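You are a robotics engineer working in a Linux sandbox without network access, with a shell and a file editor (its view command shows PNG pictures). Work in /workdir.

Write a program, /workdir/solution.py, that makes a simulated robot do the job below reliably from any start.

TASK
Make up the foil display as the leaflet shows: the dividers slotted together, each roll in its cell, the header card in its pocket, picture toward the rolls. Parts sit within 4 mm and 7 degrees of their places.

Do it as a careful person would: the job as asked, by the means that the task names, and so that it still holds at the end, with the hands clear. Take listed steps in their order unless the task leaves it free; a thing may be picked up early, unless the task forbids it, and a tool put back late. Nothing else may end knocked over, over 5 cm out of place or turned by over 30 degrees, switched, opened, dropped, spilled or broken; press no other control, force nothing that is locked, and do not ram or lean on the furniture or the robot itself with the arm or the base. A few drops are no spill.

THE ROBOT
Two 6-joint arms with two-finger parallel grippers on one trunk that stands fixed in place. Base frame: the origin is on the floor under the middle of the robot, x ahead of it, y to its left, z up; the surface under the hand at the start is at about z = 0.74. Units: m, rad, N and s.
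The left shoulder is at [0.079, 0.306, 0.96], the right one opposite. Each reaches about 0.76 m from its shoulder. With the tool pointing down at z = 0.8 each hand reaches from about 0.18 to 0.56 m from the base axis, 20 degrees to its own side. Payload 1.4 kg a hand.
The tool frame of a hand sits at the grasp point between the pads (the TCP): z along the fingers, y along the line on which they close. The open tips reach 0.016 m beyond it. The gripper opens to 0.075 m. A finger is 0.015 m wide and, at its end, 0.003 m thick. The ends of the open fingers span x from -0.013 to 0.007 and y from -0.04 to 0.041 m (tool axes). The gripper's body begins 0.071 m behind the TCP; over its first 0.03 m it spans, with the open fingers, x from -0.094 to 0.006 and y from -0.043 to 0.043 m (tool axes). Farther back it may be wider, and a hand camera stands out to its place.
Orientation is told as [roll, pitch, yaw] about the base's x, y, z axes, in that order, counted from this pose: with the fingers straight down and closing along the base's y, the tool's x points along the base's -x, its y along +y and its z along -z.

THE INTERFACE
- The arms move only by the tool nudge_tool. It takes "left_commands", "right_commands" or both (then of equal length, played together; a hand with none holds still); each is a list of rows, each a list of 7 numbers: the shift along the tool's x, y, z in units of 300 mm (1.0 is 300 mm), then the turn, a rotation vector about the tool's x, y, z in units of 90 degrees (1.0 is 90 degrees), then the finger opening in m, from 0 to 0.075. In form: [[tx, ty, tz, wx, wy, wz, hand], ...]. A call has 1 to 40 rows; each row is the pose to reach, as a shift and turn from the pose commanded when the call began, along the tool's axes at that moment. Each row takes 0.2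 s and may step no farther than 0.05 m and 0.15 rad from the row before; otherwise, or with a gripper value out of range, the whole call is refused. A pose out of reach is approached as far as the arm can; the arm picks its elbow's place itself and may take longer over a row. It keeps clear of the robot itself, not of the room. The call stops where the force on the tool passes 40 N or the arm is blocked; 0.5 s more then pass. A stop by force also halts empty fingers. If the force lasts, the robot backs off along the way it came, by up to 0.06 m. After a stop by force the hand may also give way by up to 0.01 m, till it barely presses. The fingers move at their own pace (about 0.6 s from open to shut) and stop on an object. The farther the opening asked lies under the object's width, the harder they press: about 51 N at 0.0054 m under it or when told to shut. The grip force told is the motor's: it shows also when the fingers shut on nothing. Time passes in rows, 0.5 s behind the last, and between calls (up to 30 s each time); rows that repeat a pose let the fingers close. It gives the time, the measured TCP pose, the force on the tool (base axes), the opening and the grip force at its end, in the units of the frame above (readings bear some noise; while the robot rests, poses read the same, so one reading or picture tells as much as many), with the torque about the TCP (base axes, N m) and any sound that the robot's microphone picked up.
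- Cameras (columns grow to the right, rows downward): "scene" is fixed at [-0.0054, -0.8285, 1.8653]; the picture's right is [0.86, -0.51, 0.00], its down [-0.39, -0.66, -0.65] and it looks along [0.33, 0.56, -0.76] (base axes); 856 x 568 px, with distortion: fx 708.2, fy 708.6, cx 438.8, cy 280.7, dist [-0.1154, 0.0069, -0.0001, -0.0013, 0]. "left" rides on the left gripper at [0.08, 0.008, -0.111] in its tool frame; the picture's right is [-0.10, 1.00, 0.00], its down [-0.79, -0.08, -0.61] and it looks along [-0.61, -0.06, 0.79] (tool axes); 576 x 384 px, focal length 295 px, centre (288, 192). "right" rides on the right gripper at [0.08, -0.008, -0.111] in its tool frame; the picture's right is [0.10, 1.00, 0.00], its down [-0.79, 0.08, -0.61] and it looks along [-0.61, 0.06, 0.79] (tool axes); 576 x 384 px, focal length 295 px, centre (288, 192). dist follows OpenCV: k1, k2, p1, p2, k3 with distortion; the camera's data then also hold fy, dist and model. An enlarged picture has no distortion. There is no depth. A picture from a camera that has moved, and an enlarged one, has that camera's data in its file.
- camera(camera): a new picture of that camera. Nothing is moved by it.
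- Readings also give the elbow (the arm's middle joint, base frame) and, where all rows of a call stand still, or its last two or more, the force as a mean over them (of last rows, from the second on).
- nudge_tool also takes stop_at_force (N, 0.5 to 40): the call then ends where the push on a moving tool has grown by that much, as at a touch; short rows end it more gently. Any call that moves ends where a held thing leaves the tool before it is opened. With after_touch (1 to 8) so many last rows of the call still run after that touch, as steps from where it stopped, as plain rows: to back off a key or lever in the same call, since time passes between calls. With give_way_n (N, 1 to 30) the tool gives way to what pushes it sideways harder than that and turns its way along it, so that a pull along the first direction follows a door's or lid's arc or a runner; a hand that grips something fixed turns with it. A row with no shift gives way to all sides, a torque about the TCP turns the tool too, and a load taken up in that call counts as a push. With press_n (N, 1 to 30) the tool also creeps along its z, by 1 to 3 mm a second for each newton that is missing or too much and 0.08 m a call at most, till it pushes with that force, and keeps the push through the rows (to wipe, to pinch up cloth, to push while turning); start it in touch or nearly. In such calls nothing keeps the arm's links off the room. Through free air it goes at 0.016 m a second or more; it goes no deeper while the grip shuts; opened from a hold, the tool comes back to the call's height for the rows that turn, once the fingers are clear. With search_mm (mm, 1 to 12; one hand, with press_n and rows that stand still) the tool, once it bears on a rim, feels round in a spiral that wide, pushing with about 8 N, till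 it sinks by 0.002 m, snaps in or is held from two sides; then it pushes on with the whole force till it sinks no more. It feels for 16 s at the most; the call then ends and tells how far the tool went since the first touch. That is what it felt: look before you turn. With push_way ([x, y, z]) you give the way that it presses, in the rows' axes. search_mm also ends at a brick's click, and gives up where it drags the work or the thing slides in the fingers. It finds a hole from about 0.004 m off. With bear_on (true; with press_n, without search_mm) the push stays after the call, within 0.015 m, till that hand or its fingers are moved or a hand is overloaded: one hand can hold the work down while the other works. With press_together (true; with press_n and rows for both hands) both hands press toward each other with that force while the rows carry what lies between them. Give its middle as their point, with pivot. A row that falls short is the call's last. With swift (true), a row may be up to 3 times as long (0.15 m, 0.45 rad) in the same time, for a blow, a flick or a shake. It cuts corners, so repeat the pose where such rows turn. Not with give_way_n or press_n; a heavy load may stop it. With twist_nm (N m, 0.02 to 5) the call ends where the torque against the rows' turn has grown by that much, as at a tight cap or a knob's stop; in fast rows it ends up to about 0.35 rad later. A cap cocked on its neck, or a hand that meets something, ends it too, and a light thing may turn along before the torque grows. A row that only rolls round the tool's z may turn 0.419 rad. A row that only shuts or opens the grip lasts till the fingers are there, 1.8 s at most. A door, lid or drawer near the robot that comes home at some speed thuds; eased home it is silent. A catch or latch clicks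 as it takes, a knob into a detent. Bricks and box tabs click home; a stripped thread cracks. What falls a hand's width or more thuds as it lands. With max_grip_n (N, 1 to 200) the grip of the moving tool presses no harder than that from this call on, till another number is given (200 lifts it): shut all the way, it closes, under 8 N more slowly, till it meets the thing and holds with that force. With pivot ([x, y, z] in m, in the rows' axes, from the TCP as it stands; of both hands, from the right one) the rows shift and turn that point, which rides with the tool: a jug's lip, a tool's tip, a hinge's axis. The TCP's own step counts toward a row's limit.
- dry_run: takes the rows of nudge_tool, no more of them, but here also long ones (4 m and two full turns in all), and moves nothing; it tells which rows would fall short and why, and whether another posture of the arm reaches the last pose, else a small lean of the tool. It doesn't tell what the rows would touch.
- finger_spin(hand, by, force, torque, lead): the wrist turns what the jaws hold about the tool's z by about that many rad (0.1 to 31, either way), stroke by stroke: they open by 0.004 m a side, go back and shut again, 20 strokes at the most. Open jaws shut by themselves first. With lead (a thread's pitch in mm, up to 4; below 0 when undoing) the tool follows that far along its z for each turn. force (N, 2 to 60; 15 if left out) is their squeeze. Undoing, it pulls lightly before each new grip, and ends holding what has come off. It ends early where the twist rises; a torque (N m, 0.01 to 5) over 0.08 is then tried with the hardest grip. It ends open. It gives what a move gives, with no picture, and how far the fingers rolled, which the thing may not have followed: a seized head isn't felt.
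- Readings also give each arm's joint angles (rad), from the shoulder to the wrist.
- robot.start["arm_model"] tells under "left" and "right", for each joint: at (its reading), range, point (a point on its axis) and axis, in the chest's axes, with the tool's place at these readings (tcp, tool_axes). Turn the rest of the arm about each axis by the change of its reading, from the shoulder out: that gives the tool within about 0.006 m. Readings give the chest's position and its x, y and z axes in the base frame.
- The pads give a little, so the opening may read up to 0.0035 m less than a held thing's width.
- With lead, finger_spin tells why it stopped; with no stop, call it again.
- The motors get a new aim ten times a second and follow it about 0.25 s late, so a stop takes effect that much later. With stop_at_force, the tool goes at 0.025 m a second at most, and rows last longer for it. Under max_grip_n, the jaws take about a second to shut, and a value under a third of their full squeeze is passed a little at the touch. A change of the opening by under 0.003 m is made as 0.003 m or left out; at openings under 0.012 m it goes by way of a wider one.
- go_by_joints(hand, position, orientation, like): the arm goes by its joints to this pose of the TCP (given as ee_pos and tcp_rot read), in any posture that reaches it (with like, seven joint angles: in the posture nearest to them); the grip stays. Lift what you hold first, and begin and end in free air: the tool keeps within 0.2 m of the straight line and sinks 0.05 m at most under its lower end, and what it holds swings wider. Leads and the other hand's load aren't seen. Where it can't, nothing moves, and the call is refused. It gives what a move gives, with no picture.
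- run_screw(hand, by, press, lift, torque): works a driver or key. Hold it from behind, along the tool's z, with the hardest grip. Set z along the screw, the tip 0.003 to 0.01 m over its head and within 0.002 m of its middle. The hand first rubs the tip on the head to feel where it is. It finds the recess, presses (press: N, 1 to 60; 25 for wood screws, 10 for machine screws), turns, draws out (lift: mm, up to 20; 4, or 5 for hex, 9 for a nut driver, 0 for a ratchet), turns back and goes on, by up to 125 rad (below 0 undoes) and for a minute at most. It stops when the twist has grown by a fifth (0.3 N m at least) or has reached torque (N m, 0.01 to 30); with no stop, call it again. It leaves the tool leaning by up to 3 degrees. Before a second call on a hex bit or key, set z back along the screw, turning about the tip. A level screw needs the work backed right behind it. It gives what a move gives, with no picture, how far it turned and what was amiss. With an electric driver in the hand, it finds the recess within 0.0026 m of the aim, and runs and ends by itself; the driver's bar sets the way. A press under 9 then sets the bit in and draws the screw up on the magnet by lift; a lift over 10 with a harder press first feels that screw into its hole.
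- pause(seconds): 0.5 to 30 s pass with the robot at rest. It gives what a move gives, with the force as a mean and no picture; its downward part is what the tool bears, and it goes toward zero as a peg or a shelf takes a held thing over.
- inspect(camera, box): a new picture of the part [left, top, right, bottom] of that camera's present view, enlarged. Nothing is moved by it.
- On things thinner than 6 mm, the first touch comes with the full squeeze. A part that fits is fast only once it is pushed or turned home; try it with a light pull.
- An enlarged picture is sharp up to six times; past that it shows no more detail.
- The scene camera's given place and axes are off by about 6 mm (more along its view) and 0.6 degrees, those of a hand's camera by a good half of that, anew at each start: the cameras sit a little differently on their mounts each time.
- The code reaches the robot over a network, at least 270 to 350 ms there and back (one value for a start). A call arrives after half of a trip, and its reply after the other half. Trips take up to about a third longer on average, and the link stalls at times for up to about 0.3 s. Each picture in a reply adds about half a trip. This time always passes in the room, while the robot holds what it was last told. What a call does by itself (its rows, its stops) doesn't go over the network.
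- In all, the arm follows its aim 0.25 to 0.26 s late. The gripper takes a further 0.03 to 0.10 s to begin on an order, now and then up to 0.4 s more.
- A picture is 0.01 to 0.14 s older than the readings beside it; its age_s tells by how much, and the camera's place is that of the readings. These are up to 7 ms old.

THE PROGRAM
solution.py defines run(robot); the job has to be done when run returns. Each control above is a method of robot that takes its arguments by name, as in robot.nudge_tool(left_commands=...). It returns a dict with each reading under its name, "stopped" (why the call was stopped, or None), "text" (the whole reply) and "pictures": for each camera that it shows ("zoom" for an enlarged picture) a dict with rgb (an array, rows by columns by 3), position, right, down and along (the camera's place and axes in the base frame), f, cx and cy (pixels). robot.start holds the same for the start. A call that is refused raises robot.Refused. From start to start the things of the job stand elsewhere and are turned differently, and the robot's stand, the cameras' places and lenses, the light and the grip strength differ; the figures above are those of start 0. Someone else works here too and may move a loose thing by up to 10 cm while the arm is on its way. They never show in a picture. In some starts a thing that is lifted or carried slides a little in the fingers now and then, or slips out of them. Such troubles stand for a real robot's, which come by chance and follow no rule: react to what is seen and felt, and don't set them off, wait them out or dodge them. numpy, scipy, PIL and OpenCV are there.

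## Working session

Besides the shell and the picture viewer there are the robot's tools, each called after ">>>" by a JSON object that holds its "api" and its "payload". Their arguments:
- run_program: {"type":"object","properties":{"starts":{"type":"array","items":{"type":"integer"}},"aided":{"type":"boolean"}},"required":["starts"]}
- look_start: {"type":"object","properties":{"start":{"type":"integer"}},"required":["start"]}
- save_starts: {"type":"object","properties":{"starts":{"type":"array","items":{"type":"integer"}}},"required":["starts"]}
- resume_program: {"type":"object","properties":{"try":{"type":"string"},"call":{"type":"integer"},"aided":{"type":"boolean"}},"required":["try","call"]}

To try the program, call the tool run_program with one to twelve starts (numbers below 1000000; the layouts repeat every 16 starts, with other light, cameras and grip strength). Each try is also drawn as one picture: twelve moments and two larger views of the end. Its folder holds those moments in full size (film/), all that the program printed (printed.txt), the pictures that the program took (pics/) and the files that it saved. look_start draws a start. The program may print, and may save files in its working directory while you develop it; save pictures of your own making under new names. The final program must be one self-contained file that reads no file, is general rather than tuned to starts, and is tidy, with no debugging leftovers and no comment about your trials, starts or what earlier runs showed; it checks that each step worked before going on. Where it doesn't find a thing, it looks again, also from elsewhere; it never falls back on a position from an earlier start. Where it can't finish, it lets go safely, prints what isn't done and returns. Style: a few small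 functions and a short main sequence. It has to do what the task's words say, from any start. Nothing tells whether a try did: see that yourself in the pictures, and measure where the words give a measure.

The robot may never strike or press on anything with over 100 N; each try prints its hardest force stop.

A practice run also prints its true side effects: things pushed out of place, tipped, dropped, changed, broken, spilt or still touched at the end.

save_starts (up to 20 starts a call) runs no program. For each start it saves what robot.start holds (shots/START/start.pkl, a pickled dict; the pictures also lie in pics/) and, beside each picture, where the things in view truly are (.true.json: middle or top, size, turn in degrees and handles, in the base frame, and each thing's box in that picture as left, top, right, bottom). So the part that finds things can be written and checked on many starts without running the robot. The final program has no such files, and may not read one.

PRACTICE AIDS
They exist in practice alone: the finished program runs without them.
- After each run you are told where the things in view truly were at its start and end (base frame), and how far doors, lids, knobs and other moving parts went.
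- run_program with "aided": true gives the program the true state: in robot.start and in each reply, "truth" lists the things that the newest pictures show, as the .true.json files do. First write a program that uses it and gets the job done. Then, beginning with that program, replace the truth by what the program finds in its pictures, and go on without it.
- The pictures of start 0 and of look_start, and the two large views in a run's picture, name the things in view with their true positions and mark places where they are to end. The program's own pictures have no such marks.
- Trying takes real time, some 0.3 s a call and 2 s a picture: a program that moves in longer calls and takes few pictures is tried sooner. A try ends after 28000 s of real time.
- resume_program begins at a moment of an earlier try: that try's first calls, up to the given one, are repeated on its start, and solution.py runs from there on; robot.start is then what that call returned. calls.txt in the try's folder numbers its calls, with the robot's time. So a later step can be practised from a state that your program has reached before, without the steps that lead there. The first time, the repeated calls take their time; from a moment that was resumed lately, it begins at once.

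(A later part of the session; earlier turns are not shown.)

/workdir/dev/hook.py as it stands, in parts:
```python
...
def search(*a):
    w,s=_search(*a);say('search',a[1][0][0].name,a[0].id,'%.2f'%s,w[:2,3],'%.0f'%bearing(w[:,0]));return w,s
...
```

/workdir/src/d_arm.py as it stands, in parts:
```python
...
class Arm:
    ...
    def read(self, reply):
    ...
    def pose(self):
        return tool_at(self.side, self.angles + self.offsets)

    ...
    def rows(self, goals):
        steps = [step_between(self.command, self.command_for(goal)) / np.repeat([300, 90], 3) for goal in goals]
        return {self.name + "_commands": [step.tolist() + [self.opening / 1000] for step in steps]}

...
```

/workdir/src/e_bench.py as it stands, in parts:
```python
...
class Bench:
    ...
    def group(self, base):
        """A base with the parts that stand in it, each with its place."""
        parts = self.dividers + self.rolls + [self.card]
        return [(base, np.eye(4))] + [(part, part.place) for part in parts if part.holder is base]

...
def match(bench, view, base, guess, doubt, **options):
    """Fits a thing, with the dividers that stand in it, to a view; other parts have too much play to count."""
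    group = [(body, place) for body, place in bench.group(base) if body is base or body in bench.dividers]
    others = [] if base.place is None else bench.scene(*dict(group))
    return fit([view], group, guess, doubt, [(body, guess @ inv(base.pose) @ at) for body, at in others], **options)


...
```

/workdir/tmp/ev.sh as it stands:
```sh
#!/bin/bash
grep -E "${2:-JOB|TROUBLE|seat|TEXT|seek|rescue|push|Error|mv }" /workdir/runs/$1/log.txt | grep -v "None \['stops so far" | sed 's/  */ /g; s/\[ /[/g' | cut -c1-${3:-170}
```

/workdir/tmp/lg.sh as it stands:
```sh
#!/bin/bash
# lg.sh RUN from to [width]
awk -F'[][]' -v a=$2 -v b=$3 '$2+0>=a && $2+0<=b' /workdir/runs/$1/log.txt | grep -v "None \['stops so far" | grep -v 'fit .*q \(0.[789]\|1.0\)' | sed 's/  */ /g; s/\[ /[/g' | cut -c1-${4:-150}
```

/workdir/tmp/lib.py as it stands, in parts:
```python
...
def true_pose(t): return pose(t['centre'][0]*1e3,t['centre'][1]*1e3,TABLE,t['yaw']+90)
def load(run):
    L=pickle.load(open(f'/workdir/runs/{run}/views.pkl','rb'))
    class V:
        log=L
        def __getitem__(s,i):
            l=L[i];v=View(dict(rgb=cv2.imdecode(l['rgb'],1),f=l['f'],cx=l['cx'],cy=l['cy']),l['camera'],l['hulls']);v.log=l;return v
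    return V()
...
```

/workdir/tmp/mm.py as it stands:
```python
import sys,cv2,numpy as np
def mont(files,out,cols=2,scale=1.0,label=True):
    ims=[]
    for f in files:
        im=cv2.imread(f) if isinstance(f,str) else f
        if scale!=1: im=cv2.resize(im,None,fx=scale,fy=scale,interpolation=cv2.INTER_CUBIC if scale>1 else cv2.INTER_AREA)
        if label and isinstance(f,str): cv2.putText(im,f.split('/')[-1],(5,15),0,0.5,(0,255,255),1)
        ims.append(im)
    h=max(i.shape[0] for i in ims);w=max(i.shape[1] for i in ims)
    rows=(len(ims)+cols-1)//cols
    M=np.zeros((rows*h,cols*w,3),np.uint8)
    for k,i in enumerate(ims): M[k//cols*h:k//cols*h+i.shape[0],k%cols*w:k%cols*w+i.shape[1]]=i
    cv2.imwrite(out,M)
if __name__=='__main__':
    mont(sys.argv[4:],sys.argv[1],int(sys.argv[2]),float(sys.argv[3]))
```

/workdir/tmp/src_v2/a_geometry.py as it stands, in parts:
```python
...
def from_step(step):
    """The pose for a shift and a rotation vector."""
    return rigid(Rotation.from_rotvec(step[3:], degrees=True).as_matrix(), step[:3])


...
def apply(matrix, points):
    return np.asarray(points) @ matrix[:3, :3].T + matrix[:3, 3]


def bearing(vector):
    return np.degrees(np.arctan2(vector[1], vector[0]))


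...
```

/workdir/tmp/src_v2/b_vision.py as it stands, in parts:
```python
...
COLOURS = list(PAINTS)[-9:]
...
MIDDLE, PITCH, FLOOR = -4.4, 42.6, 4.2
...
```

>>> {"api": "run_program", "payload": {"starts": [16,17,19,20], "aided": true}}

```text
start 16: the program ran to its end; ended at 3032 s after 1277 calls; force stops 0; side effects: none; picture: runs/036_start16/film.png
truly, at the start (base frame, m): display box middle [0.467, -0.068, 0.762], turned -76.0 degrees; slotted divider middle [0.436, 0.237, 0.766], turned -94.0 degrees; slotted divider middle [0.481, 0.233, 0.766], turned -94.0 degrees; slotted divider middle [0.526, 0.23, 0.766], turned -94.0 degrees; slotted divider middle [0.571, 0.227, 0.766], turned -94.0 degrees; header card middle [0.613, 0.224, 0.821], turned -94.0 degrees; gold foil roll middle [0.456, -0.346, 0.772], turned -104.0 degrees; silver foil roll middle [0.386, -0.201, 0.772], turned -101.0 degrees; orange foil roll middle [0.628, -0.21, 0.772], turned -84.0 degrees; red foil roll middle [0.331, -0.389, 0.772], turned -82.0 degrees; pink foil roll middle [0.608, -0.15, 0.772], turned -75.0 degrees; purple foil roll middle [0.545, -0.216, 0.772], turned -58.0 degrees; blue foil roll middle [0.311, -0.168, 0.772], turned -101.0 degrees; green foil roll middle [0.596, -0.386, 0.772], turned -122.0 degrees; black foil roll middle [0.45, -0.208, 0.772], turned -118.0 degrees; small letter t block middle [0.37, 0.49, 0.752], turned -98.0 degrees
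truly, at the end (base frame, m): display box middle [0.44, -0.071, 0.762], turned -73.0 degrees; slotted divider middle [0.455, -0.065, 0.764], turned -73.0 degrees; slotted divider middle [0.415, -0.078, 0.764], turned -73.0 degrees; slotted divider middle [0.441, -0.092, 0.764], turned 17.0 degrees; slotted divider middle [0.429, -0.052, 0.764], turned 19.0 degrees; header card middle [0.502, -0.053, 0.819], turned -73.0 degrees; gold foil roll middle [0.463, -0.018, 0.776], turned -29.0 degrees; silver foil roll middle [0.475, -0.056, 0.776], turned -48.0 degrees; orange foil roll middle [0.488, -0.097, 0.776], turned -34.0 degrees; red foil roll middle [0.422, -0.031, 0.776], turned 2.0 degrees; pink foil roll middle [0.436, -0.071, 0.776], turned -29.0 degrees; purple foil roll middle [0.446, -0.111, 0.776], turned -6.0 degrees; blue foil roll middle [0.384, -0.042, 0.776], turned -65.0 degrees; green foil roll middle [0.395, -0.084, 0.776], turned -57.0 degrees; black foil roll middle [0.408, -0.124, 0.776], turned -71.0 degrees; small letter t block middle [0.37, 0.49, 0.752], turned -98.0 degrees
Trying again: the green roll is not where it was.
Trying again: the header card does not go in.
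Trying again: the header card does not go in.
Trying again: the header card does not go in.
Trying again: the header card does not go in.
Trying again: the header card does not go in.
Trying again: the header card does not go in.
Trying again: the left hand is held up.
The display is made up.

start 17: the program ran to its end; ended at 1598 s after 768 calls; force stops 0; side effects: none; picture: runs/036_start17/film.png
truly, at the start (base frame, m): display box middle [0.526, -0.031, 0.762], turned -114.0 degrees; slotted divider middle [0.435, 0.19, 0.766], turned -54.0 degrees; slotted divider middle [0.471, 0.217, 0.766], turned -54.0 degrees; slotted divider middle [0.508, 0.243, 0.766], turned -54.0 degrees; slotted divider middle [0.544, 0.269, 0.766], turned -54.0 degrees; header card middle [0.579, 0.294, 0.821], turned -54.0 degrees; gold foil roll middle [0.506, -0.324, 0.772], turned -88.0 degrees; silver foil roll middle [0.365, -0.143, 0.772], turned -69.0 degrees; orange foil roll middle [0.584, -0.217, 0.772], turned -105.0 degrees; red foil roll middle [0.309, -0.217, 0.772], turned -106.0 degrees; pink foil roll middle [0.534, -0.158, 0.772], turned -95.0 degrees; purple foil roll middle [0.518, -0.239, 0.772], turned -127.0 degrees; blue foil roll middle [0.433, -0.252, 0.772], turned -114.0 degrees; green foil roll middle [0.611, -0.342, 0.772], turned -98.0 degrees; black foil roll middle [0.463, -0.163, 0.772], turned -95.0 degrees; slotted rest middle [0.508, 0.243, 0.749], turned -54.0 degrees
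truly, at the end (base frame, m): display box middle [0.555, 0.043, 0.762], turned -92.0 degrees; slotted divider middle [0.572, 0.043, 0.764], turned -93.0 degrees; slotted divider middle [0.529, 0.044, 0.764], turned -93.0 degrees; slotted divider middle [0.549, 0.022, 0.764], turned -2.0 degrees; slotted divider middle [0.552, 0.064, 0.764], turned -2.0 degrees; header card middle [0.617, 0.041, 0.819], turned -92.0 degrees; gold foil roll middle [0.596, 0.085, 0.776], turned -40.0 degrees; silver foil roll middle [0.594, 0.041, 0.776], turned -56.0 degrees; orange foil roll middle [0.59, -0.002, 0.776], turned -55.0 degrees; red foil roll middle [0.551, 0.087, 0.776], turned -91.0 degrees; pink foil roll middle [0.549, 0.043, 0.776], turned -71.0 degrees; purple foil roll middle [0.549, 0.0, 0.776], turned -94.0 degrees; blue foil roll middle [0.51, 0.087, 0.776], turned -77.0 degrees; green foil roll middle [0.507, 0.044, 0.776], turned -52.0 degrees; black foil roll middle [0.505, 0.003, 0.776], turned -71.0 degrees; slotted rest middle [0.508, 0.242, 0.749], turned -55.0 degrees
Trying again: the box is not where it was.
The display is made up.

start 19: the program ran to its end; ended at 3001 s after 1326 calls; force stops 0; side effects: none; picture: runs/036_start19/film.png
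truly, at the start (base frame, m): display box middle [0.493, 0.035, 0.762], turned -63.0 degrees; slotted divider middle [0.455, 0.201, 0.766], turned -70.0 degrees; slotted divider middle [0.498, 0.216, 0.766], turned -70.0 degrees; slotted divider middle [0.54, 0.231, 0.766], turned -70.0 degrees; slotted divider middle [0.583, 0.246, 0.766], turned -70.0 degrees; header card middle [0.623, 0.26, 0.821], turned -70.0 degrees; gold foil roll middle [0.5, -0.251, 0.772], turned -115.0 degrees; silver foil roll middle [0.396, -0.11, 0.772], turned -94.0 degrees; orange foil roll middle [0.678, -0.136, 0.772], turned -95.0 degrees; red foil roll middle [0.416, -0.269, 0.772], turned -76.0 degrees; pink foil roll middle [0.601, -0.165, 0.772], turned -125.0 degrees; purple foil roll middle [0.529, -0.166, 0.772], turned -87.0 degrees; blue foil roll middle [0.414, -0.205, 0.772], turned -98.0 degrees; green foil roll middle [0.699, -0.232, 0.772], turned -110.0 degrees; black foil roll middle [0.46, -0.094, 0.772], turned -81.0 degrees; small letter t block middle [0.42, 0.59, 0.752], turned -98.0 degrees
truly, at the end (base frame, m): display box middle [0.474, 0.041, 0.762], turned -31.0 degrees; slotted divider middle [0.483, 0.056, 0.764], turned -31.0 degrees; slotted divider middle [0.462, 0.018, 0.764], turned -31.0 degrees; slotted divider middle [0.49, 0.026, 0.764], turned 60.0 degrees; slotted divider middle [0.454, 0.048, 0.764], turned 62.0 degrees; header card middle [0.623, 0.126, 0.752], turned -136.0 degrees; gold foil roll middle [0.458, 0.098, 0.776], turned -14.0 degrees; silver foil roll middle [0.492, 0.076, 0.776], turned -7.0 degrees; orange foil roll middle [0.532, 0.053, 0.776], turned -16.0 degrees; red foil roll middle [0.437, 0.06, 0.776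], turned -25.0 degrees; pink foil roll middle [0.472, 0.039, 0.776], turned -35.0 degrees; purple foil roll middle [0.509, 0.015, 0.776], turned 2.0 degrees; blue foil roll middle [0.413, 0.024, 0.776], turned -7.0 degrees; green foil roll middle [0.451, 0.0, 0.776], turned -15.0 degrees; black foil roll middle [0.487, -0.022, 0.776], turned -2.0 degrees; slotted rest middle [0.53, 0.226, 0.749], turned -73.0 degrees
Trying again: the header card does not go in.
Trying again: the header card does not go in.
Trying again: the header card does not go in.
Trying again: the header card does not go in.
Trying again: the header card does not go in.
Trying again: the header card does not go in.
Trying again: the header card does not go in.
Trying again: the left hand is held up.
Stopped: the header card could not be put in.
Not done: the box is not back in its place.
Not put in: header card.

start 20: the program ran to its end; ended at 1199 s after 603 calls; force stops 0; side effects: none; picture: runs/036_start20/film.png
truly, at the start (base frame, m): display box middle [0.5, 0.023, 0.762], turned -116.0 degrees; slotted divider middle [0.405, 0.233, 0.766], turned -84.0 degrees; slotted divider middle [0.45, 0.238, 0.766], turned -84.0 degrees; slotted divider middle [0.494, 0.243, 0.766], turned -84.0 degrees; slotted divider middle [0.539, 0.248, 0.766], turned -84.0 degrees; header card middle [0.581, 0.252, 0.821], turned -84.0 degrees; gold foil roll middle [0.491, -0.253, 0.772], turned -106.0 degrees; silver foil roll middle [0.403, -0.125, 0.772], turned -118.0 degrees; orange foil roll middle [0.574, -0.194, 0.772], turned -74.0 degrees; red foil roll middle [0.293, -0.217, 0.772], turned -63.0 degrees; pink foil roll middle [0.562, -0.127, 0.772], turned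 -83.0 degrees; purple foil roll middle [0.499, -0.164, 0.772], turned -99.0 degrees; blue foil roll middle [0.421, -0.21, 0.772], turned -52.0 degrees; green foil roll middle [0.566, -0.295, 0.772], turned -81.0 degrees; black foil roll middle [0.475, -0.11, 0.772], turned -90.0 degrees; small letter t block middle [0.37, 0.59, 0.752], turned -98.0 degrees
truly, at the end (base frame, m): display box middle [0.49, 0.026, 0.762], turned -106.0 degrees; slotted divider middle [0.506, 0.022, 0.764], turned -106.0 degrees; slotted divider middle [0.465, 0.033, 0.764], turned -106.0 degrees; slotted divider middle [0.48, 0.007, 0.764], turned -15.0 degrees; slotted divider middle [0.492, 0.048, 0.764], turned -15.0 degrees; header card middle [0.55, 0.009, 0.819], turned -106.0 degrees; gold foil roll middle [0.54, 0.056, 0.776], turned -77.0 degrees; silver foil roll middle [0.528, 0.018, 0.776], turned -121.0 degrees; orange foil roll middle [0.516, -0.023, 0.776], turned -62.0 degrees; red foil roll middle [0.497, 0.068, 0.776], turned -50.0 degrees; pink foil roll middle [0.486, 0.029, 0.776], turned -74.0 degrees; purple foil roll middle [0.475, -0.013, 0.776], turned -34.0 degrees; blue foil roll middle [0.457, 0.08, 0.776], turned -40.0 degrees; green foil roll middle [0.443, 0.037, 0.776], turned -52.0 degrees; black foil roll middle [0.432, -0.002, 0.776], turned -86.0 degrees; slotted rest middle [0.483, 0.24, 0.749], turned -85.0 degrees
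The display is made up.
```

```bash
cd /workdir && for r in runs/036*; do echo == $r; tmp/ev.sh $(basename $r) "TROUBLE|STUCK|TEXT|seek|rescue|push|Error|mv " 130 | head -24; done
```

```text
== runs/036_start16
[51] mv l 11 to [330.2 250.3 776.7] miss [12.8 0.2 0.7] dj [-0.1 0.3 -0.6 -1.9 0.3 -0.8] span 260 F [4.2 0.2 0.1] w 2.0 j [6.7 18.
[52] mv l 3 to [317.9 252. 777.7] miss [12.6 -0.2 -0. ] dj [0.1 -0.1 0.1 -2.9 0.3 -0.7] span 258 F [3.2 0.1 -0.8] w 2.0 j [6.7 18.
[171] STUCK [0.5 3.5 10.2]
[272] STUCK [3.1 2.7 9.8]
[437] TROUBLE the green roll is not where it was
[512] STUCK [3. 1.2 9.6]
[522] STUCK [5.3 0.3 0.6]
[575] mv l 21 to [487.2 1.5 891.5] miss [3.4 -4.3 12.4] dj [-0.1 -1.1 -0.4 -0.6 -0.3 0.3] span 477 F [1. 0. 15.7] w 2.2 j [32.2 47
[578] STUCK [7.3 5. 20.2]
[607] STUCK [3.3 8.9 1.3]
[620] STUCK [6.3 3.4 20.3]
[654] mv l 21 to [487.2 -1.4 895.6] miss [2.7 -5.2 13.4] dj [-0.1 -0.7 -1.2 0.1 -0.9 0.6] span 466 F [0.9 1.7 14.2] w 2.2 j [31.6 
[657] STUCK [7.6 3. 19.5]
[658] TROUBLE the header card does not go in
[694] mv l 19 to [488.3 -4.1 907.3] miss [0.4 -3. 12.2] dj [-0. -0.7 -1.2 0.8 -0.3 0.3] span 477 F [-0.6 0.8 16.6] w 2.5 j [32.7 4
[697] STUCK [6.4 5.8 20.4]
[715] mv l 20 to [488.9 -4.5 906.9] miss [2.8 -2.9 12.2] dj [-0.1 -0.2 -2.2 1.3 -0.1 -0.1] span 473 F [-0.2 1.4 14.6] w 2.2 j [32.
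[718] STUCK [7.2 6.2 20.6]
[735] STUCK [3.2 1.5 13.1]
[749] mv l 20 to [489.8 -4.4 906.4] miss [2.2 -3.2 12.2] dj [-0.1 -0.4 -1.7 1. -0.3 0. ] span 467 F [-0.1 1.8 15.2] w 2.5 j [31.7 
[752] STUCK [4.9 5.8 21. ]
[753] TROUBLE the header card does not go in
[781] mv l 20 to [491.1 -6.2 908.1] miss [0.8 -3.7 12.1] dj [-0.1 -0.6 -1.3 0.7 -0.5 0.6] span 472 F [-0.9 3.1 16.5] w 2.5 j [32.1
[784] STUCK [6. 5.2 19.7]
== runs/036_start17
[52] mv l 2 to [407.6 197.1 777.9] miss [12.7 7. 1.8] dj [-0.5 0.1 -0.4 -1.7 1.8 -1. ] span 320 F [3.7 2.7 1.5] w 2.0 j [16.5 28.9
[73] TROUBLE the box is not where it was
[357] STUCK [4.6 1.1 8.9]
[379] STUCK [1.7 0.3 7.5]
[424] STUCK [2.9 0. 5.9]
[565] STUCK [4.4 2.5 9.4]
[640] mv l 20 to [533.4 88.1 887.7] miss [0.8 -1.5 12. ] dj [-0. -0.8 -1.1 0.9 0.1 0.3] span 484 F [-1.6 1.4 15.9] w 2.3 j [23.6 4
[643] STUCK [5.3 5.5 17.1]
[668] STUCK [2.2 8.1 1.1]
[693] STUCK [1.6 8.1 1.7]
[738] push rest [-1.7 -1.3 1.5 -0.5 0.1 0.6]
[740] push box [85.1 -32.2 0.9 0.4 0. -44.2]
[749] push box [84.5 -1.5 1.6 -0.1 0.1 -39.7]
[755] mv l 23 to [469. 67.2 775.3] miss [-10.3 3.2 -6. ] dj [0.1 -0.1 0.5 2.3 -0.3 1. ] span 331 F [-3. -1. 0.2] w 50.8 j [37.9 37
[758] push box [10.8 10.3 2.8 0. 0.4 -23.1]
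[767] push box [5.3 10.2 3.3 0.5 0.4 -21.5]
== runs/036_start19
[112] STUCK [0.6 1.2 6.5]
[292] STUCK [3.5 2. 9. ]
[436] STUCK [2.5 2.4 9.6]
[530] STUCK [1.6 1.3 10. ]
[578] STUCK [8.3 4.9 21.2]
[595] STUCK [6.6 4.9 21.1]
[616] STUCK [2.8 0.2 12.9]
[641] STUCK [7. 5. 20.2]
[642] TROUBLE the header card does not go in
[645] TEXT None ['right hand out of reach, approached as far as the arm can: row 3 (row 3: joint 4 at its end (1 is at the shoulde
[645] mv r 6 to [492.9 -174.5 1004.7] miss [-0.1 -2.2 -20.9] dj [-0.2 -3.5 10.9 -7.9 0.7 0.3] span 504 F [-4.1 -0.2 -1.4] w 75.0 j
[681] STUCK [2.3 0.4 12.9]
[698] STUCK [1.4 8.7 0.6]
[708] mv l 20 to [540.4 81.6 897.2] miss [2.6 -2.6 12. ] dj [0.1 -0.7 -1.2 0.5 -0.3 -0.1] span 472 F [-0.4 1.5 14.6] w 2.2 j [23.1
[711] STUCK [7.7 6.5 20.9]
[728] STUCK [5.3 4.6 21. ]
[729] TROUBLE the header card does not go in
[764] STUCK [6.6 6. 21.1]
[782] mv l 21 to [543.3 79.4 900. ] miss [2.1 -3.3 11.6] dj [-0.1 -0.7 -1.1 0.5 -0.5 -0.1] span 471 F [-0.8 1.5 15.5] w 2.2 j [22.
[785] STUCK [7.4 5.8 20.7]
[802] STUCK [5.1 6.8 20.2]
[819] STUCK [6.5 6.4 20.6]
[820] TROUBLE the header card does not go in
[823] TEXT None ['right hand out of reach, approached as far as the arm can: row 3 (row 3: joint 4 at its end (1 is at the shoulde
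== runs/036_start20
[51] mv l 8 to [340.6 230.3 778.4] miss [14.2 -0. 0.7] dj [-0.1 0.3 -0.4 -2.5 0.4 -1.6] span 264 F [4.1 1.1 1.3] w 2.0 j [10.3 19.
[52] mv l 3 to [325.7 230.4 779.5] miss [13. -0.1 -0.5] dj [-0. 0.3 -0.2 -2.5 0.4 -1.5] span 262 F [3.3 0.1 -1.5] w 2.0 j [10.8 18
[233] STUCK [1.3 0.2 9.7]
[246] STUCK [1.8 0.9 8.3]
[355] STUCK [5. 0.1 4.8]
[518] STUCK [5.2 0.3 1.7]
[571] push rest [64.8 -4.6 3.5 -0.3 0.2 0.8]
[577] mv l 17 to [378.9 234.9 761.8] miss [-13.3 -1.5 0.1] dj [0.1 -0.1 0.1 2.7 -0.9 0.8] span 302 F [-4.9 -0.2 4.3] w 6.4 j [10.8
[580] push rest [10.6 -1.4 3.1 -0.4 0.1 1.4]
[582] push box [76.4 -35.8 1.8 -0.1 0.1 -29.6]
[591] push box [76.7 -0.5 0.7 -0.2 0.3 -24. ]
[602] push box [10. 1.8 1. 0. 0.4 -9.6]
```

```bash
cd /workdir; tmp/lg.sh 036_start19 555 642 140 | sed 's/header card/hc/' | head -40; cd tmp; python3 - <<'EOF'
from lib import *
V=load('036_start19')
for i,l in enumerate(V.log):
    if 560<l['call']<620 and any(f['group'][0][0]=='header card' for f in l['fits']):
        T={t['name']:t for t in l['truth']};T.update({t['name']:t for t in V.log[i+1]['truth']});b=true_pose(T['display box']);c=T['header card']
        f=[f for f in l['fits'] if f['group'][0][0]=='header card'][-1];bx=[p for n,p in f['others'] if n=='box'][0]
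        est=inv(bx)@f['where']@f['group'][0][1]
        print(i,l['call'],'true',apply(inv(b),np.array(c['centre'])*1e3).round(1),c['yaw']-T['display box']['yaw'],c['tilt'],'est',apply(est,[0,0,75]).round(1),'%.1f'%(bearing(est[:,0])+90),'q box',['%.2f'%V.log[j]['fits'][0]['q'] for j in(i,i+1)])
EOF
```

```text
[556] grasped hc w 2.2 [-3.4 1. -2.7 -0.5 -0.7 0.5]
[564] fit box [258] q 0.59 moved [0.4 -5.3 0.3 0.2 -0.2 -0.3] 1.7s
[566] lead hc 54 [-10.9 -0.7 -8.4 0.4 1.2 0.2] grip [-5.2 3.1 -4.6 1.3 0.2 0.2] F 1.2
[570] lead hc 46 [-3.3 -0.5 -1.8 -0.5 0.7 0. ] grip [-7.2 -1. -6. 0.3 0.5 -0.2] F 0.1
[574] lead hc 46 [-0.5 -0.3 -0.8 -0. 0.3 -0.1] grip [-7.4 -0.3 -6.5 0.4 0.5 -0.1] F 0.8
[578] lead hc 20 [8.3 4.9 19.9 1.2 -1.2 0.1] grip [-10.1 1.4 -0.9 0.6 1.7 -0.1] F 13.2
[578] STUCK [8.3 4.9 21.2]
[583] lead hc 54 [-6.9 -3.9 -4.5 -0.9 1.3 0.1] grip [-12. -1.5 -4.5 0.3 2.2 0.1] F 0.5
[587] lead hc 46 [-3.8 1.6 -5.6 -0.1 0.7 -0.6] grip [-11.3 -1. -5.1 0.4 2.3 -0.2] F 0.2
[591] lead hc 46 [-0. -0.2 -1.5 0. -0.1 -0.1] grip [-12.1 -0.8 -5.6 0.3 2.5 -0.1] F 0.6
[595] lead hc 20 [6.6 4.7 19.8 1.2 -1.2 -0.1] grip [-12.8 1.2 -1. 0.4 2.6 -0.2] F 12.8
[595] STUCK [6.6 4.9 21.1]
[600] lead hc 54 [-3. -2.9 -5.5 0. 0.4 0.4] grip [-13.3 -0.7 -7.3 0.5 2.5 0.3] F -1.5
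[604] lead hc 46 [-5.7 0.7 -6.6 -0.4 1.3 -0.4] grip [-13.1 -1.3 -8.5 0.3 2.5 0. ] F 1.7
[608] lead hc 46 [-0.9 1.7 -0.6 0.3 0. -0.1] grip [-13.3 -1.4 -8.8 0.3 2.7 0. ] F 0.4
[612] lead hc 46 [-0.7 -0. -0.1 -0.1 0.2 0. ] grip [-13.4 -1.2 -8.6 0.2 2.6 -0. ] F 0.6
[616] lead hc 20 [2.7 0. 11.8 -0.1 -1. 0.1] grip [-14.2 1.9 -6. 0.5 2.4 0.2] F 6.2
[616] STUCK [2.8 0.2 12.9]
[621] lead hc 54 [-8.9 -7.4 -7.4 -1. 1.9 0.1] grip [-16.9 -2.8 -10.3 -0. 3. 0.5] F -0.1
[625] lead hc 46 [-1.3 5. -0.2 0.8 0.1 -0.4] grip [-14.4 -1.6 -8.9 0.4 2.7 0.2] F 0.9
[629] lead hc 46 [-0.2 3. 0.8 0.6 0.1 -0.2] grip [-14.5 -1. -8.4 0.6 2.8 0.2] F -0.1
[633] lead hc 46 [-1.1 1. -0.4 0.1 0.2 0.4] grip [-14.8 -0.6 -9. 0.5 2.8 0.4] F -0.2
[637] lead hc 46 [-0. -0.7 -0.5 -0.2 0. 0.1] grip [-14.4 -1.2 -8.8 0.4 2.6 0.3] F -0.3
[641] lead hc 20 [7. 4.7 19.4 1. -0.7 0.3] grip [-18.3 2.2 -4. 0.9 4.3 0.7] F 12.8
[641] STUCK [7. 5. 20.2]
[642] TROUBLE the hc does not go in
258 564 true [ 72.5   6.6 127. ] 0.0 4 est [ 74.1   8.7 124.9] 0.2 q box ['0.59', '0.89']
260 568 true [ 63.5   1.6 123. ] 0.0 4 est [ 63.4   1.5 123.1] 0.0 q box ['0.91', '0.80']
262 572 true [ 62.8  -1.5 124. ] 0.0 3 est [ 63.   -0.8 124.1] -0.1 q box ['0.83', '0.89']
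264 576 true [ 69.6  -9.3 118. ] 0.0 1 est [ 68.5  -9.4 119. ] 0.0 q box ['0.87', '0.79']
266 581 true [ 73.7   4.7 128. ] 0.0 5 est [ 72.6   4.4 128.6] 0.1 q box ['0.83', '0.88']
268 585 true [ 66.2   2.2 119. ] 0.0 4 est [ 65.    2.2 119.3] -0.7 q box ['0.92', '0.81']
270 589 true [ 64.1  -1.2 123. ] 0.0 3 est [ 63.1  -0.8 123.3] -0.1 q box ['0.82', '0.89']
272 593 true [ 69.3  -7.9 119. ] 0.0 1 est [ 68.5  -7.7 118.9] -0.1 q box ['0.89', '0.74']
274 598 true [ 72.9   1.6 127. ] 0.0 4 est [ 72.4   1.8 127.5] 0.4 q box ['0.84', '0.89']
276 602 true [ 64.6   3.3 118. ] 0.0 4 est [ 64.5   3.4 118.4] -0.4 q box ['0.92', '0.78']
278 606 true [ 64.7  -0.3 124. ] 0.0 3 est [ 64.6  -0.1 124.2] -0.1 q box ['0.81', '0.87']
280 610 true [ 64.1  -1.2 125. ] 0.0 3 est [ 63.7  -0.3 124.6] 0.0 q box ['0.91', '0.82']
282 614 true [ 65.9  -5.8 111. ] 0.0 1 est [ 65.5  -4.  111. ] 0.1 q box ['0.81', '0.89']
284 619 true [ 70.6   5.4 125. ] 0.0 5 est [ 69.2   5.8 125.7] 0.1 q box ['0.91', '0.80']
```

```bash
cd /workdir; cat > tmp/r5.py <<'EOF'
from lib import *
import re
for run in sys.argv[1:]:
    V=load(run);L=open(f'/workdir/runs/{run}/log.txt').read().split('\n');E=[];rows=[]
    for n,l in enumerate(L):
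        m=re.match(r'\[(\d+)\] lead (\w+) roll (\d+) \[([^\]]*)\].*F (.*)',l)
        if not m: continue
        ids=eval(re.search(r'\[\d+, \d+\]',L[n-1]).group());T={}
        for i in ids: T.update({t['name']:t for t in V.log[i]['truth']})
        k=COLOURS.index(m[2]);b=true_pose(T['display box'])@pose(MIDDLE + PITCH * (1 - k // 3), PITCH * (1 - k % 3), FLOOR, yaw=45)
        t=apply(inv(b),np.array(T[m[2]+' foil roll']['centre'])*1e3)-[0,0,32+int(m[3])];e=np.array(m[4].split(),float)
        est=e[:3]+apply(from_step(np.r_[0,0,0,e[3:]]),[0,0,32])-[0,0,32]
        rows.append((m[1],m[2],int(m[3]),e,t,est))
        if m[3]=='43': E.append(est-t)
    print(run,'est-true at 43',np.mean(E,0),np.std(E,0),len(E))
    for a,b in zip(rows,rows[1:]):
        if a[2]==43 and b[2]==30: print('  ',a[0],a[1][:4].ljust(4),'est',a[3][:3],'tilt',a[3][3:5],'true',a[4].round(1),'-> %s'%('ok   ' if b[3][2]<3.5 else 'STUCK'),b[3][:3])
EOF
cd tmp; python3 r5.py 036_start17 036_start19 036_start20 | sed 's/  */ /g; s/\[ /[/g'
```

```text
036_start17 est-true at 43 [-0.26 -0.6 0.22] [0.65 0.71 0.68] 35
 290 gold est [-1. 0.1 0.9] tilt [0.1 0.6] true [-2.4 2.6 -1.2] -> ok [1.4 -0.5 1.3]
 322 silv est [0.1 0.9 2.1] tilt [0.3 0.2] true [0.5 1.2 2.8] -> ok [0.9 0.6 2.7]
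 354 oran est [-0.4 0.1 -1.1] tilt [0.3 -0.1] true [0.2 -0.5 -1.2] -> STUCK [4.6 1.1 8.9]
 376 oran est [-0.6 0.6 0.6] tilt [0.3 0.4] true [-0.2 0.4 0.8] -> STUCK [-1.7 0.3 7.5]
 389 oran est [-0.5 1.1 0.5] tilt [0.6 0.1] true [0.7 0.8 0.8] -> ok [0.1 0.7 0.8]
 415 red est [-0.7 0.6 0. ] tilt [0.5 0.3] true [-0.1 1.4 -0.2] -> ok [-4.1 0. 1.9]
 431 red est [-0.2 0.2 2.1] tilt [0.1 0.4] true [-0.1 1.4 1.8] -> ok [0.3 -1.9 -1.2]
 463 pink est [-0.4 -1. 0.9] tilt [-0.1 -0.7] true [-0.4 -0.3 0.8] -> ok [-0.5 -2.2 2. ]
 492 purp est [-0.4 0.2 -0.7] tilt [0. 0.2] true [-0.1 1.5 -1.2] -> ok [0.4 -0.4 2.2]
 533 blue est [0.4 -1. 0.5] tilt [-0.4 -0.3] true [-0.1 0.3 -0.2] -> ok [-0.7 0.3 -1.3]
 562 gree est [0.7 0.5 -0.7] tilt [0.3 0.2] true [1. 0.3 -2.2] -> STUCK [4.4 2.5 9.4]
 572 gree est [-0.2 -0.5 0.5] tilt [0.2 0.3] true [1.5 -0.6 -0.2] -> ok [-0.6 -0.4 -0.8]
 601 blac est [-0.1 0.8 -0.4] tilt [0.4 -0.3] true [0.8 0.8 -1.2] -> ok [0.8 -0. -0.1]
036_start19 est-true at 43 [-0.24 -0.14 0.21] [0.47 0.49 0.56] 27
 257 gold est [0.1 0.9 0.1] tilt [-0. 0.7] true [1.2 2.1 0.8] -> ok [-0.1 -0.4 2.5]
 289 silv est [1. 0.2 1.7] tilt [-0.2 -0.1] true [1.8 -0.2 1.8] -> STUCK [3.5 2. 9. ]
 317 silv est [0.4 0.1 0.7] tilt [0.2 -0.1] true [0.6 0.6 0.8] -> ok [-0.1 1.2 -0.9]
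 349 oran est [0.1 0.8 -0.6] tilt [-0.2 0.1] true [0.6 1.1 -0.2] -> ok [0.6 -0.9 0.9]
 378 red est [-1.1 -1.5 1.1] tilt [-0. 0.1] true [-0.5 -1.5 0.8] -> ok [-4.1 -0.7 2.7]
 407 pink est [0.3 -0.6 0.5] tilt [-0.1 -0. ] true [1.2 0.6 -0.2] -> ok [-0.4 1.2 -1.5]
 433 purp est [0.3 0.8 -1.1] tilt [-0.1 -0.1] true [1.2 1.1 -2.2] -> STUCK [2.5 2.4 9.6]
 449 purp est [-1.1 0.1 -1.8] tilt [-0. 0.4] true [-0.5 -0.3 -2.2] -> ok [0.9 -1. 2.9]
 475 blue est [-0.5 0.3 -0. ] tilt [0.4 0.3] true [-0.3 0.5 -1.2] -> ok [0.8 0.5 -0.6]
 501 gree est [1.2 0.1 -0.3] tilt [-0.2 -0.3] true [0.9 0.3 -0.2] -> ok [1. 0.7 1.2]
 527 blac est [0.6 0.4 1.6] tilt [-0.1 -0.5] true [1.1 -0. 0.8] -> STUCK [1.6 1.3 10. ]
 540 blac est [-0.3 -0.5 -0.2] tilt [-0.1 0. ] true [0.1 -0.3 -1.2] -> ok [-0.3 -0.8 0.4]
036_start20 est-true at 43 [0.22 -0.8 -0.07] [0.65 0.98 0.54] 29
 230 gold est [-1. 0.8 -1.4] tilt [0.2 0.5] true [-1.6 2.5 -1.2] -> STUCK [1.3 -0.2 9.7]
 243 gold est [0.3 0.9 0.6] tilt [-0. 0.2] true [-0.9 3.1 0.8] -> STUCK [1.8 0.9 8.3]
 256 gold est [-0.2 0.7 -0.8] tilt [-0.2 -0.6] true [-0.9 3.1 -0.2] -> ok [0.5 0.9 -0.5]
 285 silv est [-0.3 -0.2 -1.4] tilt [0.1 0.3] true [-0.7 2.3 -1.2] -> ok [1.3 -0. 3.3]
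 314 oran est [0.5 -0.6 1.8] tilt [-0.2 -0.2] true [0.8 -0.1 1.8] -> ok [-0.1 -0.6 -0.6]
 349 red est [0.8 0.1 1.9] tilt [0.1 1. ] true [0.3 0.7 1.8] -> ok [-1.9 0.5 -5.1]
 365 red est [0.7 0.6 0.2] tilt [-0.2 -0.1] true [0.3 2.2 0.8] -> ok [0.3 0.7 -0.4]
 391 pink est [-0.3 0. -0.1] tilt [-0.5 0.3] true [0.4 -0.1 -0.2] -> ok [0. -0.8 0.3]
 426 purp est [-0. 0.2 0.3] tilt [-0. 0.2] true [0.7 0.4 -0.2] -> ok [0.1 -0.4 -0.2]
 460 blue est [-0.3 0.3 0.4] tilt [-0. 0.2] true [-0.6 0.6 0.8] -> ok [0.7 0.5 -0.5]
 486 gree est [0.4 -0.1 0. ] tilt [-0.5 -0.2] true [1. -0.4 -0.2] -> ok [-0.2 -1.6 -0.2]
 515 blac est [-0.1 0.1 0.6] tilt [0.2 -0.1] true [0.5 -0.5 -0.2] -> ok [5.2 0.3 -1.7]
 525 blac est [-0.1 -0.8 -0. ] tilt [-0.2 0.6] true [1.1 -1.3 -0.2] -> ok [-0.6 -1. -0.3]
```

```bash
cd /workdir && cat mk.sh && wc -l src/*.py dev/hook.py && cat src/a_geometry.py src/d_arm.py
```

```text
#!/bin/bash
cat /workdir/src/[a-y]_*.py ${1:-/workdir/src/z_main.py} /workdir/dev/hook.py > /workdir/solution.py
python3 -m py_compile /workdir/solution.py
   74 src/a_geometry.py
  293 src/b_vision.py
  111 src/c_search.py
  169 src/d_arm.py
  146 src/e_bench.py
  256 src/f_plan.py
  266 src/g_work.py
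   46 src/h_job.py
   34 src/z_main.py
   91 dev/hook.py
 1486 total
"""Makes up the foil display: dividers, rolls, header card.

The hand cameras find each thing by fitting a block model of it to the edges in
the picture. One hand carries a part while the other looks on, and the part is
steered into its seat as both cameras see it against the box.
Lengths are in mm, angles in degrees, and poses are 4 x 4 matrices.
"""
import itertools

import cv2
import numpy as np
from numpy.linalg import inv, norm
from scipy.optimize import least_squares
from scipy.spatial.transform import Rotation

TABLE = 740.0


class Trouble(Exception):
    """A step that could not be done."""


# ---------------------------------------------------------------- geometry

def rigid(axes, place):
    matrix = np.eye(4)
    matrix[:3, :3], matrix[:3, 3] = axes, place
    return matrix


def pose(x=0, y=0, z=0, yaw=0, pitch=0, roll=0):
    turn = Rotation.from_euler("xyz", [roll, pitch, yaw], degrees=True)
    return rigid(turn.as_matrix(), [x, y, z])


def from_step(step):
    """The pose for a shift and a rotation vector."""
    return rigid(Rotation.from_rotvec(step[3:], degrees=True).as_matrix(), step[:3])


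def step_between(a, b):
    """The shift and rotation vector from a to b, along a's axes."""
    change = inv(a) @ b
    return np.r_[change[:3, 3], Rotation.from_matrix(change[:3, :3]).as_rotvec(degrees=True)]


def between(a, b, share):
    return a @ from_step(share * step_between(a, b))


def apply(matrix, points):
    return np.asarray(points) @ matrix[:3, :3].T + matrix[:3, 3]


def bearing(vector):
    return np.degrees(np.arctan2(vector[1], vector[0]))


def levelled(where):
    """The pose set flat on the table."""
    return pose(*where[:2, 3], TABLE, bearing(where[:, 0]))


def corners(x0, x1, y0, y1, z0, z1):
    return np.array(list(itertools.product((x0, x1), (y0, y1), (z0, z1))), float)


DOWN = pose(pitch=180)


def hand_pose(x, y, z, yaw=0, tilt=0):
    """A tool pose with the fingers down, tilted so that they point toward yaw."""
    return pose(x, y, z, yaw, -tilt) @ DOWN


# ---------------------------------------------------------------- arms

UPPER_ARM, FOREARM, ELBOW_BEND = 264.0, np.hypot(245, 60), bearing([245, 60])
JOINT_RANGE = np.degrees([[-2.583, -1.536, 0.241, -1.536, 0.035, -2.059],
                          [3.019, 2.059, 3.054, 1.536, 3.107, 2.059]])
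BACKLASH = 0.15
TRAVEL = TABLE + 200
FINGERTIPS = np.array([[4.5, -39, 15.5], [4.5, 39, 15.5]])


def tool_at(side, joints):
    swing, shoulder, elbow, pitch, lean, roll = joints
    return (pose(60, 300 * side, 960, yaw=-side * swing) @ pose(20, pitch=shoulder)
            @ pose(0, 0, UPPER_ARM, pitch=elbow - 90) @ pose(245, 0, 60, pitch=pitch - 90)
            @ pose(0, 0, -74, roll=side * (lean - 90)) @ pose(yaw=side * roll) @ hand_pose(-44, 0, -166.3))


def joints_for(side, tool):
    """The joint angles for a tool pose, and the span from shoulder to wrist that it takes."""
    wrist = apply(tool, [-44, 0, -166.3]) - [60, 300 * side, 960]
    turned = pose(yaw=-bearing(wrist)) @ tool
    lean, pitch = np.degrees(np.arcsin(turned[1, 2])), bearing([-turned[2, 2], turned[0, 2]])
    roll = bearing((inv(pose(pitch=-pitch, roll=lean)) @ turned @ DOWN)[:, 0])
    out = norm(wrist[:2]) - 20 - 74 * np.sin(np.radians(pitch))
    up = wrist[2] + 74 * np.cos(np.radians(pitch))
    span = np.hypot(out, up)
    bend = np.arccos(min(1, (span ** 2 - UPPER_ARM ** 2 - FOREARM ** 2) / (2 * UPPER_ARM * FOREARM)))
    shoulder = bearing([up, out]) - bearing([UPPER_ARM + FOREARM * np.cos(bend), FOREARM * np.sin(bend)])
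    elbow = np.degrees(bend) + ELBOW_BEND
    joints = [-side * bearing(wrist), shoulder, elbow, 180 - pitch - shoulder - elbow, 90 + side * lean, side * roll]
    return np.array(joints), span


def hand_hulls(opening):
    """Convex pieces of the hand in the tool frame: fingers, body, wrist and camera."""
    hulls = [corners(-96, 8, -45, 45, -103, -69), corners(-78, -10, -34, 34, -200, -100),
             corners(-150, -10, -36, 36, -200, -132), corners(66, 94, -22, 22, -127, -97)]
    for side in (-1, 1):
        slices = [corners(back, 9, side * (opening / 2 - 1.5), side * (opening / 2 + thick), z, z)
                  for back, thick, z in ((-10, 4.5, 17), (-42, 15, -20), (-96, 34, -52), (-96, 34, -71))]
        hulls += [np.vstack(pair) for pair in zip(slices, slices[1:])]
    return hulls


def camera_pose(picture):
    axes = np.c_[picture["right"], picture["down"], picture["along"]]
    return rigid(Rotation.from_matrix(axes).as_matrix(), 1000 * np.array(picture["position"]))


class Arm:
    """One arm. Its pose is the true one as far as offsets, the errors of its joint readings, are known."""

    def __init__(self, robot, name):
        self.robot, self.name, self.side = robot, name, 1 if name == "left" else -1
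        self.offsets, self.slack, self.joints, self.opening = np.zeros(6), 0.0, None, 75.0
        self.read(robot.start)
        self.command = self.reading
        picture = robot.start["pictures"][name]
        self.mount = inv(self.reading) @ camera_pose(picture)
        self.focal, self.centre = picture["f"], np.array([picture["cx"], picture["cy"]])

    def read(self, reply):
        turn = Rotation.from_euler("xyz", reply[self.name + "_tcp_rot"]).as_matrix()
        self.reading = rigid(turn, 1000 * np.array(reply[self.name + "_ee_pos"])) @ DOWN
        self.width = 1000 * reply[self.name + "_opening"]
        joints = joints_for(self.side, self.reading)[0]
        if self.joints is not None:
            self.slack = np.clip(self.slack + self.joints[0] - joints[0], -BACKLASH, BACKLASH)
        self.joints = joints

    @property
    def angles(self):
        return self.joints + self.slack * np.eye(6)[0]

    @property
    def pose(self):
        return tool_at(self.side, self.angles + self.offsets)

    @property
    def aim(self):
        """Where the tool was last told to be."""
        return tool_at(self.side, joints_for(self.side, self.command)[0] + self.offsets)

    def reaches(self, goal, span=503):
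        joints, needed = joints_for(self.side, goal)
        joints -= self.offsets
        return needed < span and all(joints > JOINT_RANGE[0] + 3) and all(joints < JOINT_RANGE[1] - 3)

    def azimuth(self, point):
        return bearing(np.subtract(point[:2], [60, 300 * self.side]))

    def command_for(self, goal):
        return tool_at(self.side, joints_for(self.side, goal)[0] - self.offsets)

    def rows(self, goals):
        steps = [step_between(self.command, self.command_for(goal)) / np.repeat([300, 90], 3) for goal in goals]
        return {self.name + "_commands": [step.tolist() + [self.opening / 1000] for step in steps]}

    def has_room(self, goals):
        return "fall short" not in self.robot.dry_run(**self.rows(goals))["text"]

    def follow(self, goals, **options):
        """Runs through tool poses, one a row; tells whether nothing stopped it."""
        for first in range(0, len(goals), 40):
            reply = self.robot.nudge_tool(**self.rows(goals[first:first + 40]), **options)
            self.read(reply)
            if reply["stopped"] or "out of reach" in reply["text"]:
                self.command = self.reading
                if "left the tool" in reply["text"]:
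                    raise Trouble(f"something slipped from the {self.name} hand")
                return False
            self.command = self.command_for(goals[:first + 40][-1])
        return True

    def move(self, *stops, pace=30, **options):
        """Goes along straight lines through the stops, at pace mm a row, and comes to rest."""
        goals = [self.aim]
        for stop in stops:
            start, step = goals[-1], step_between(goals[-1], stop)
            count = int(max(norm(step[:3]) / pace, norm(step[3:]) / min(pace / 2, 6))) + 1
            goals += [between(start, stop, (row + 1) / count) for row in range(count)]
        return self.follow(goals[1:] + goals[-1:] * (4 if pace > 10 else 1), **options)

    def go(self, *stops, pace=30):
        """A move through free air that has to arrive."""
        for _ in range(3):
            arrived = self.move(*stops, pace=pace)
            miss = step_between(self.pose, stops[-1])
            if arrived and norm(miss[:3]) < 15 and norm(miss[3:]) < 5:
                return
            self.command, stops = self.reading, stops[-1:]
        raise Trouble(f"the {self.name} hand is held up")

    def travel(self, goal, height=TRAVEL):
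        """Rises to height, crosses and comes down on the goal."""
        stops = []
        for end in (self.aim, goal):
            lifted = [pose(z=lift) @ end for lift in np.arange(max(0, height - end[2, 3]), 0, -5)]
            stops += [stop for stop in lifted if self.reaches(stop, 508)][:1]
        self.go(*stops, goal)

    def shift(self, *stops, pace=4, **options):
        """Goes slowly through the stops, allowing for how far the tool now is off its aim."""
        lag = inv(self.pose) @ self.aim
        self.move(*[stop @ lag for stop in stops], pace=pace, **options)

    def grip(self, opening, **options):
        self.opening = float(opening)
        self.follow([self.aim] * 2, **options)

    def holds(self, thing):
        least, most = (30, 67) if thing.is_round else (0.6, 6)
        return self.opening == 0 and least < self.width < most

    def hulls(self, tool=None, opening=None):
        tool = self.pose if tool is None else tool
        return [apply(tool, hull) for hull in hand_hulls(self.width if opening is None else opening)]

    def vantage(self, target, distance, yaw, tilt, lowest=TRAVEL):
        """A tool pose whose camera sees the target clear of the fingers, from that far or as reach allows."""
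        for inward, steeper in itertools.product((0, 0.5, 1), range(0, 44, 4)):
            tool = hand_pose(0, 0, 0, yaw + inward * (self.azimuth(target) - yaw), tilt + steeper)
            lens, sight = tool[:3, :3] @ self.mount[:3, 3], tool[:3, :3] @ [-0.33, 0, 0.94]
            tool[:3, 3] = target - lens - sight * max(distance, (target[2] - lens[2] - lowest) / sight[2])
            if self.reaches(tool):
                return tool
        raise Trouble(f"the {self.name} camera cannot get to see the place")
```

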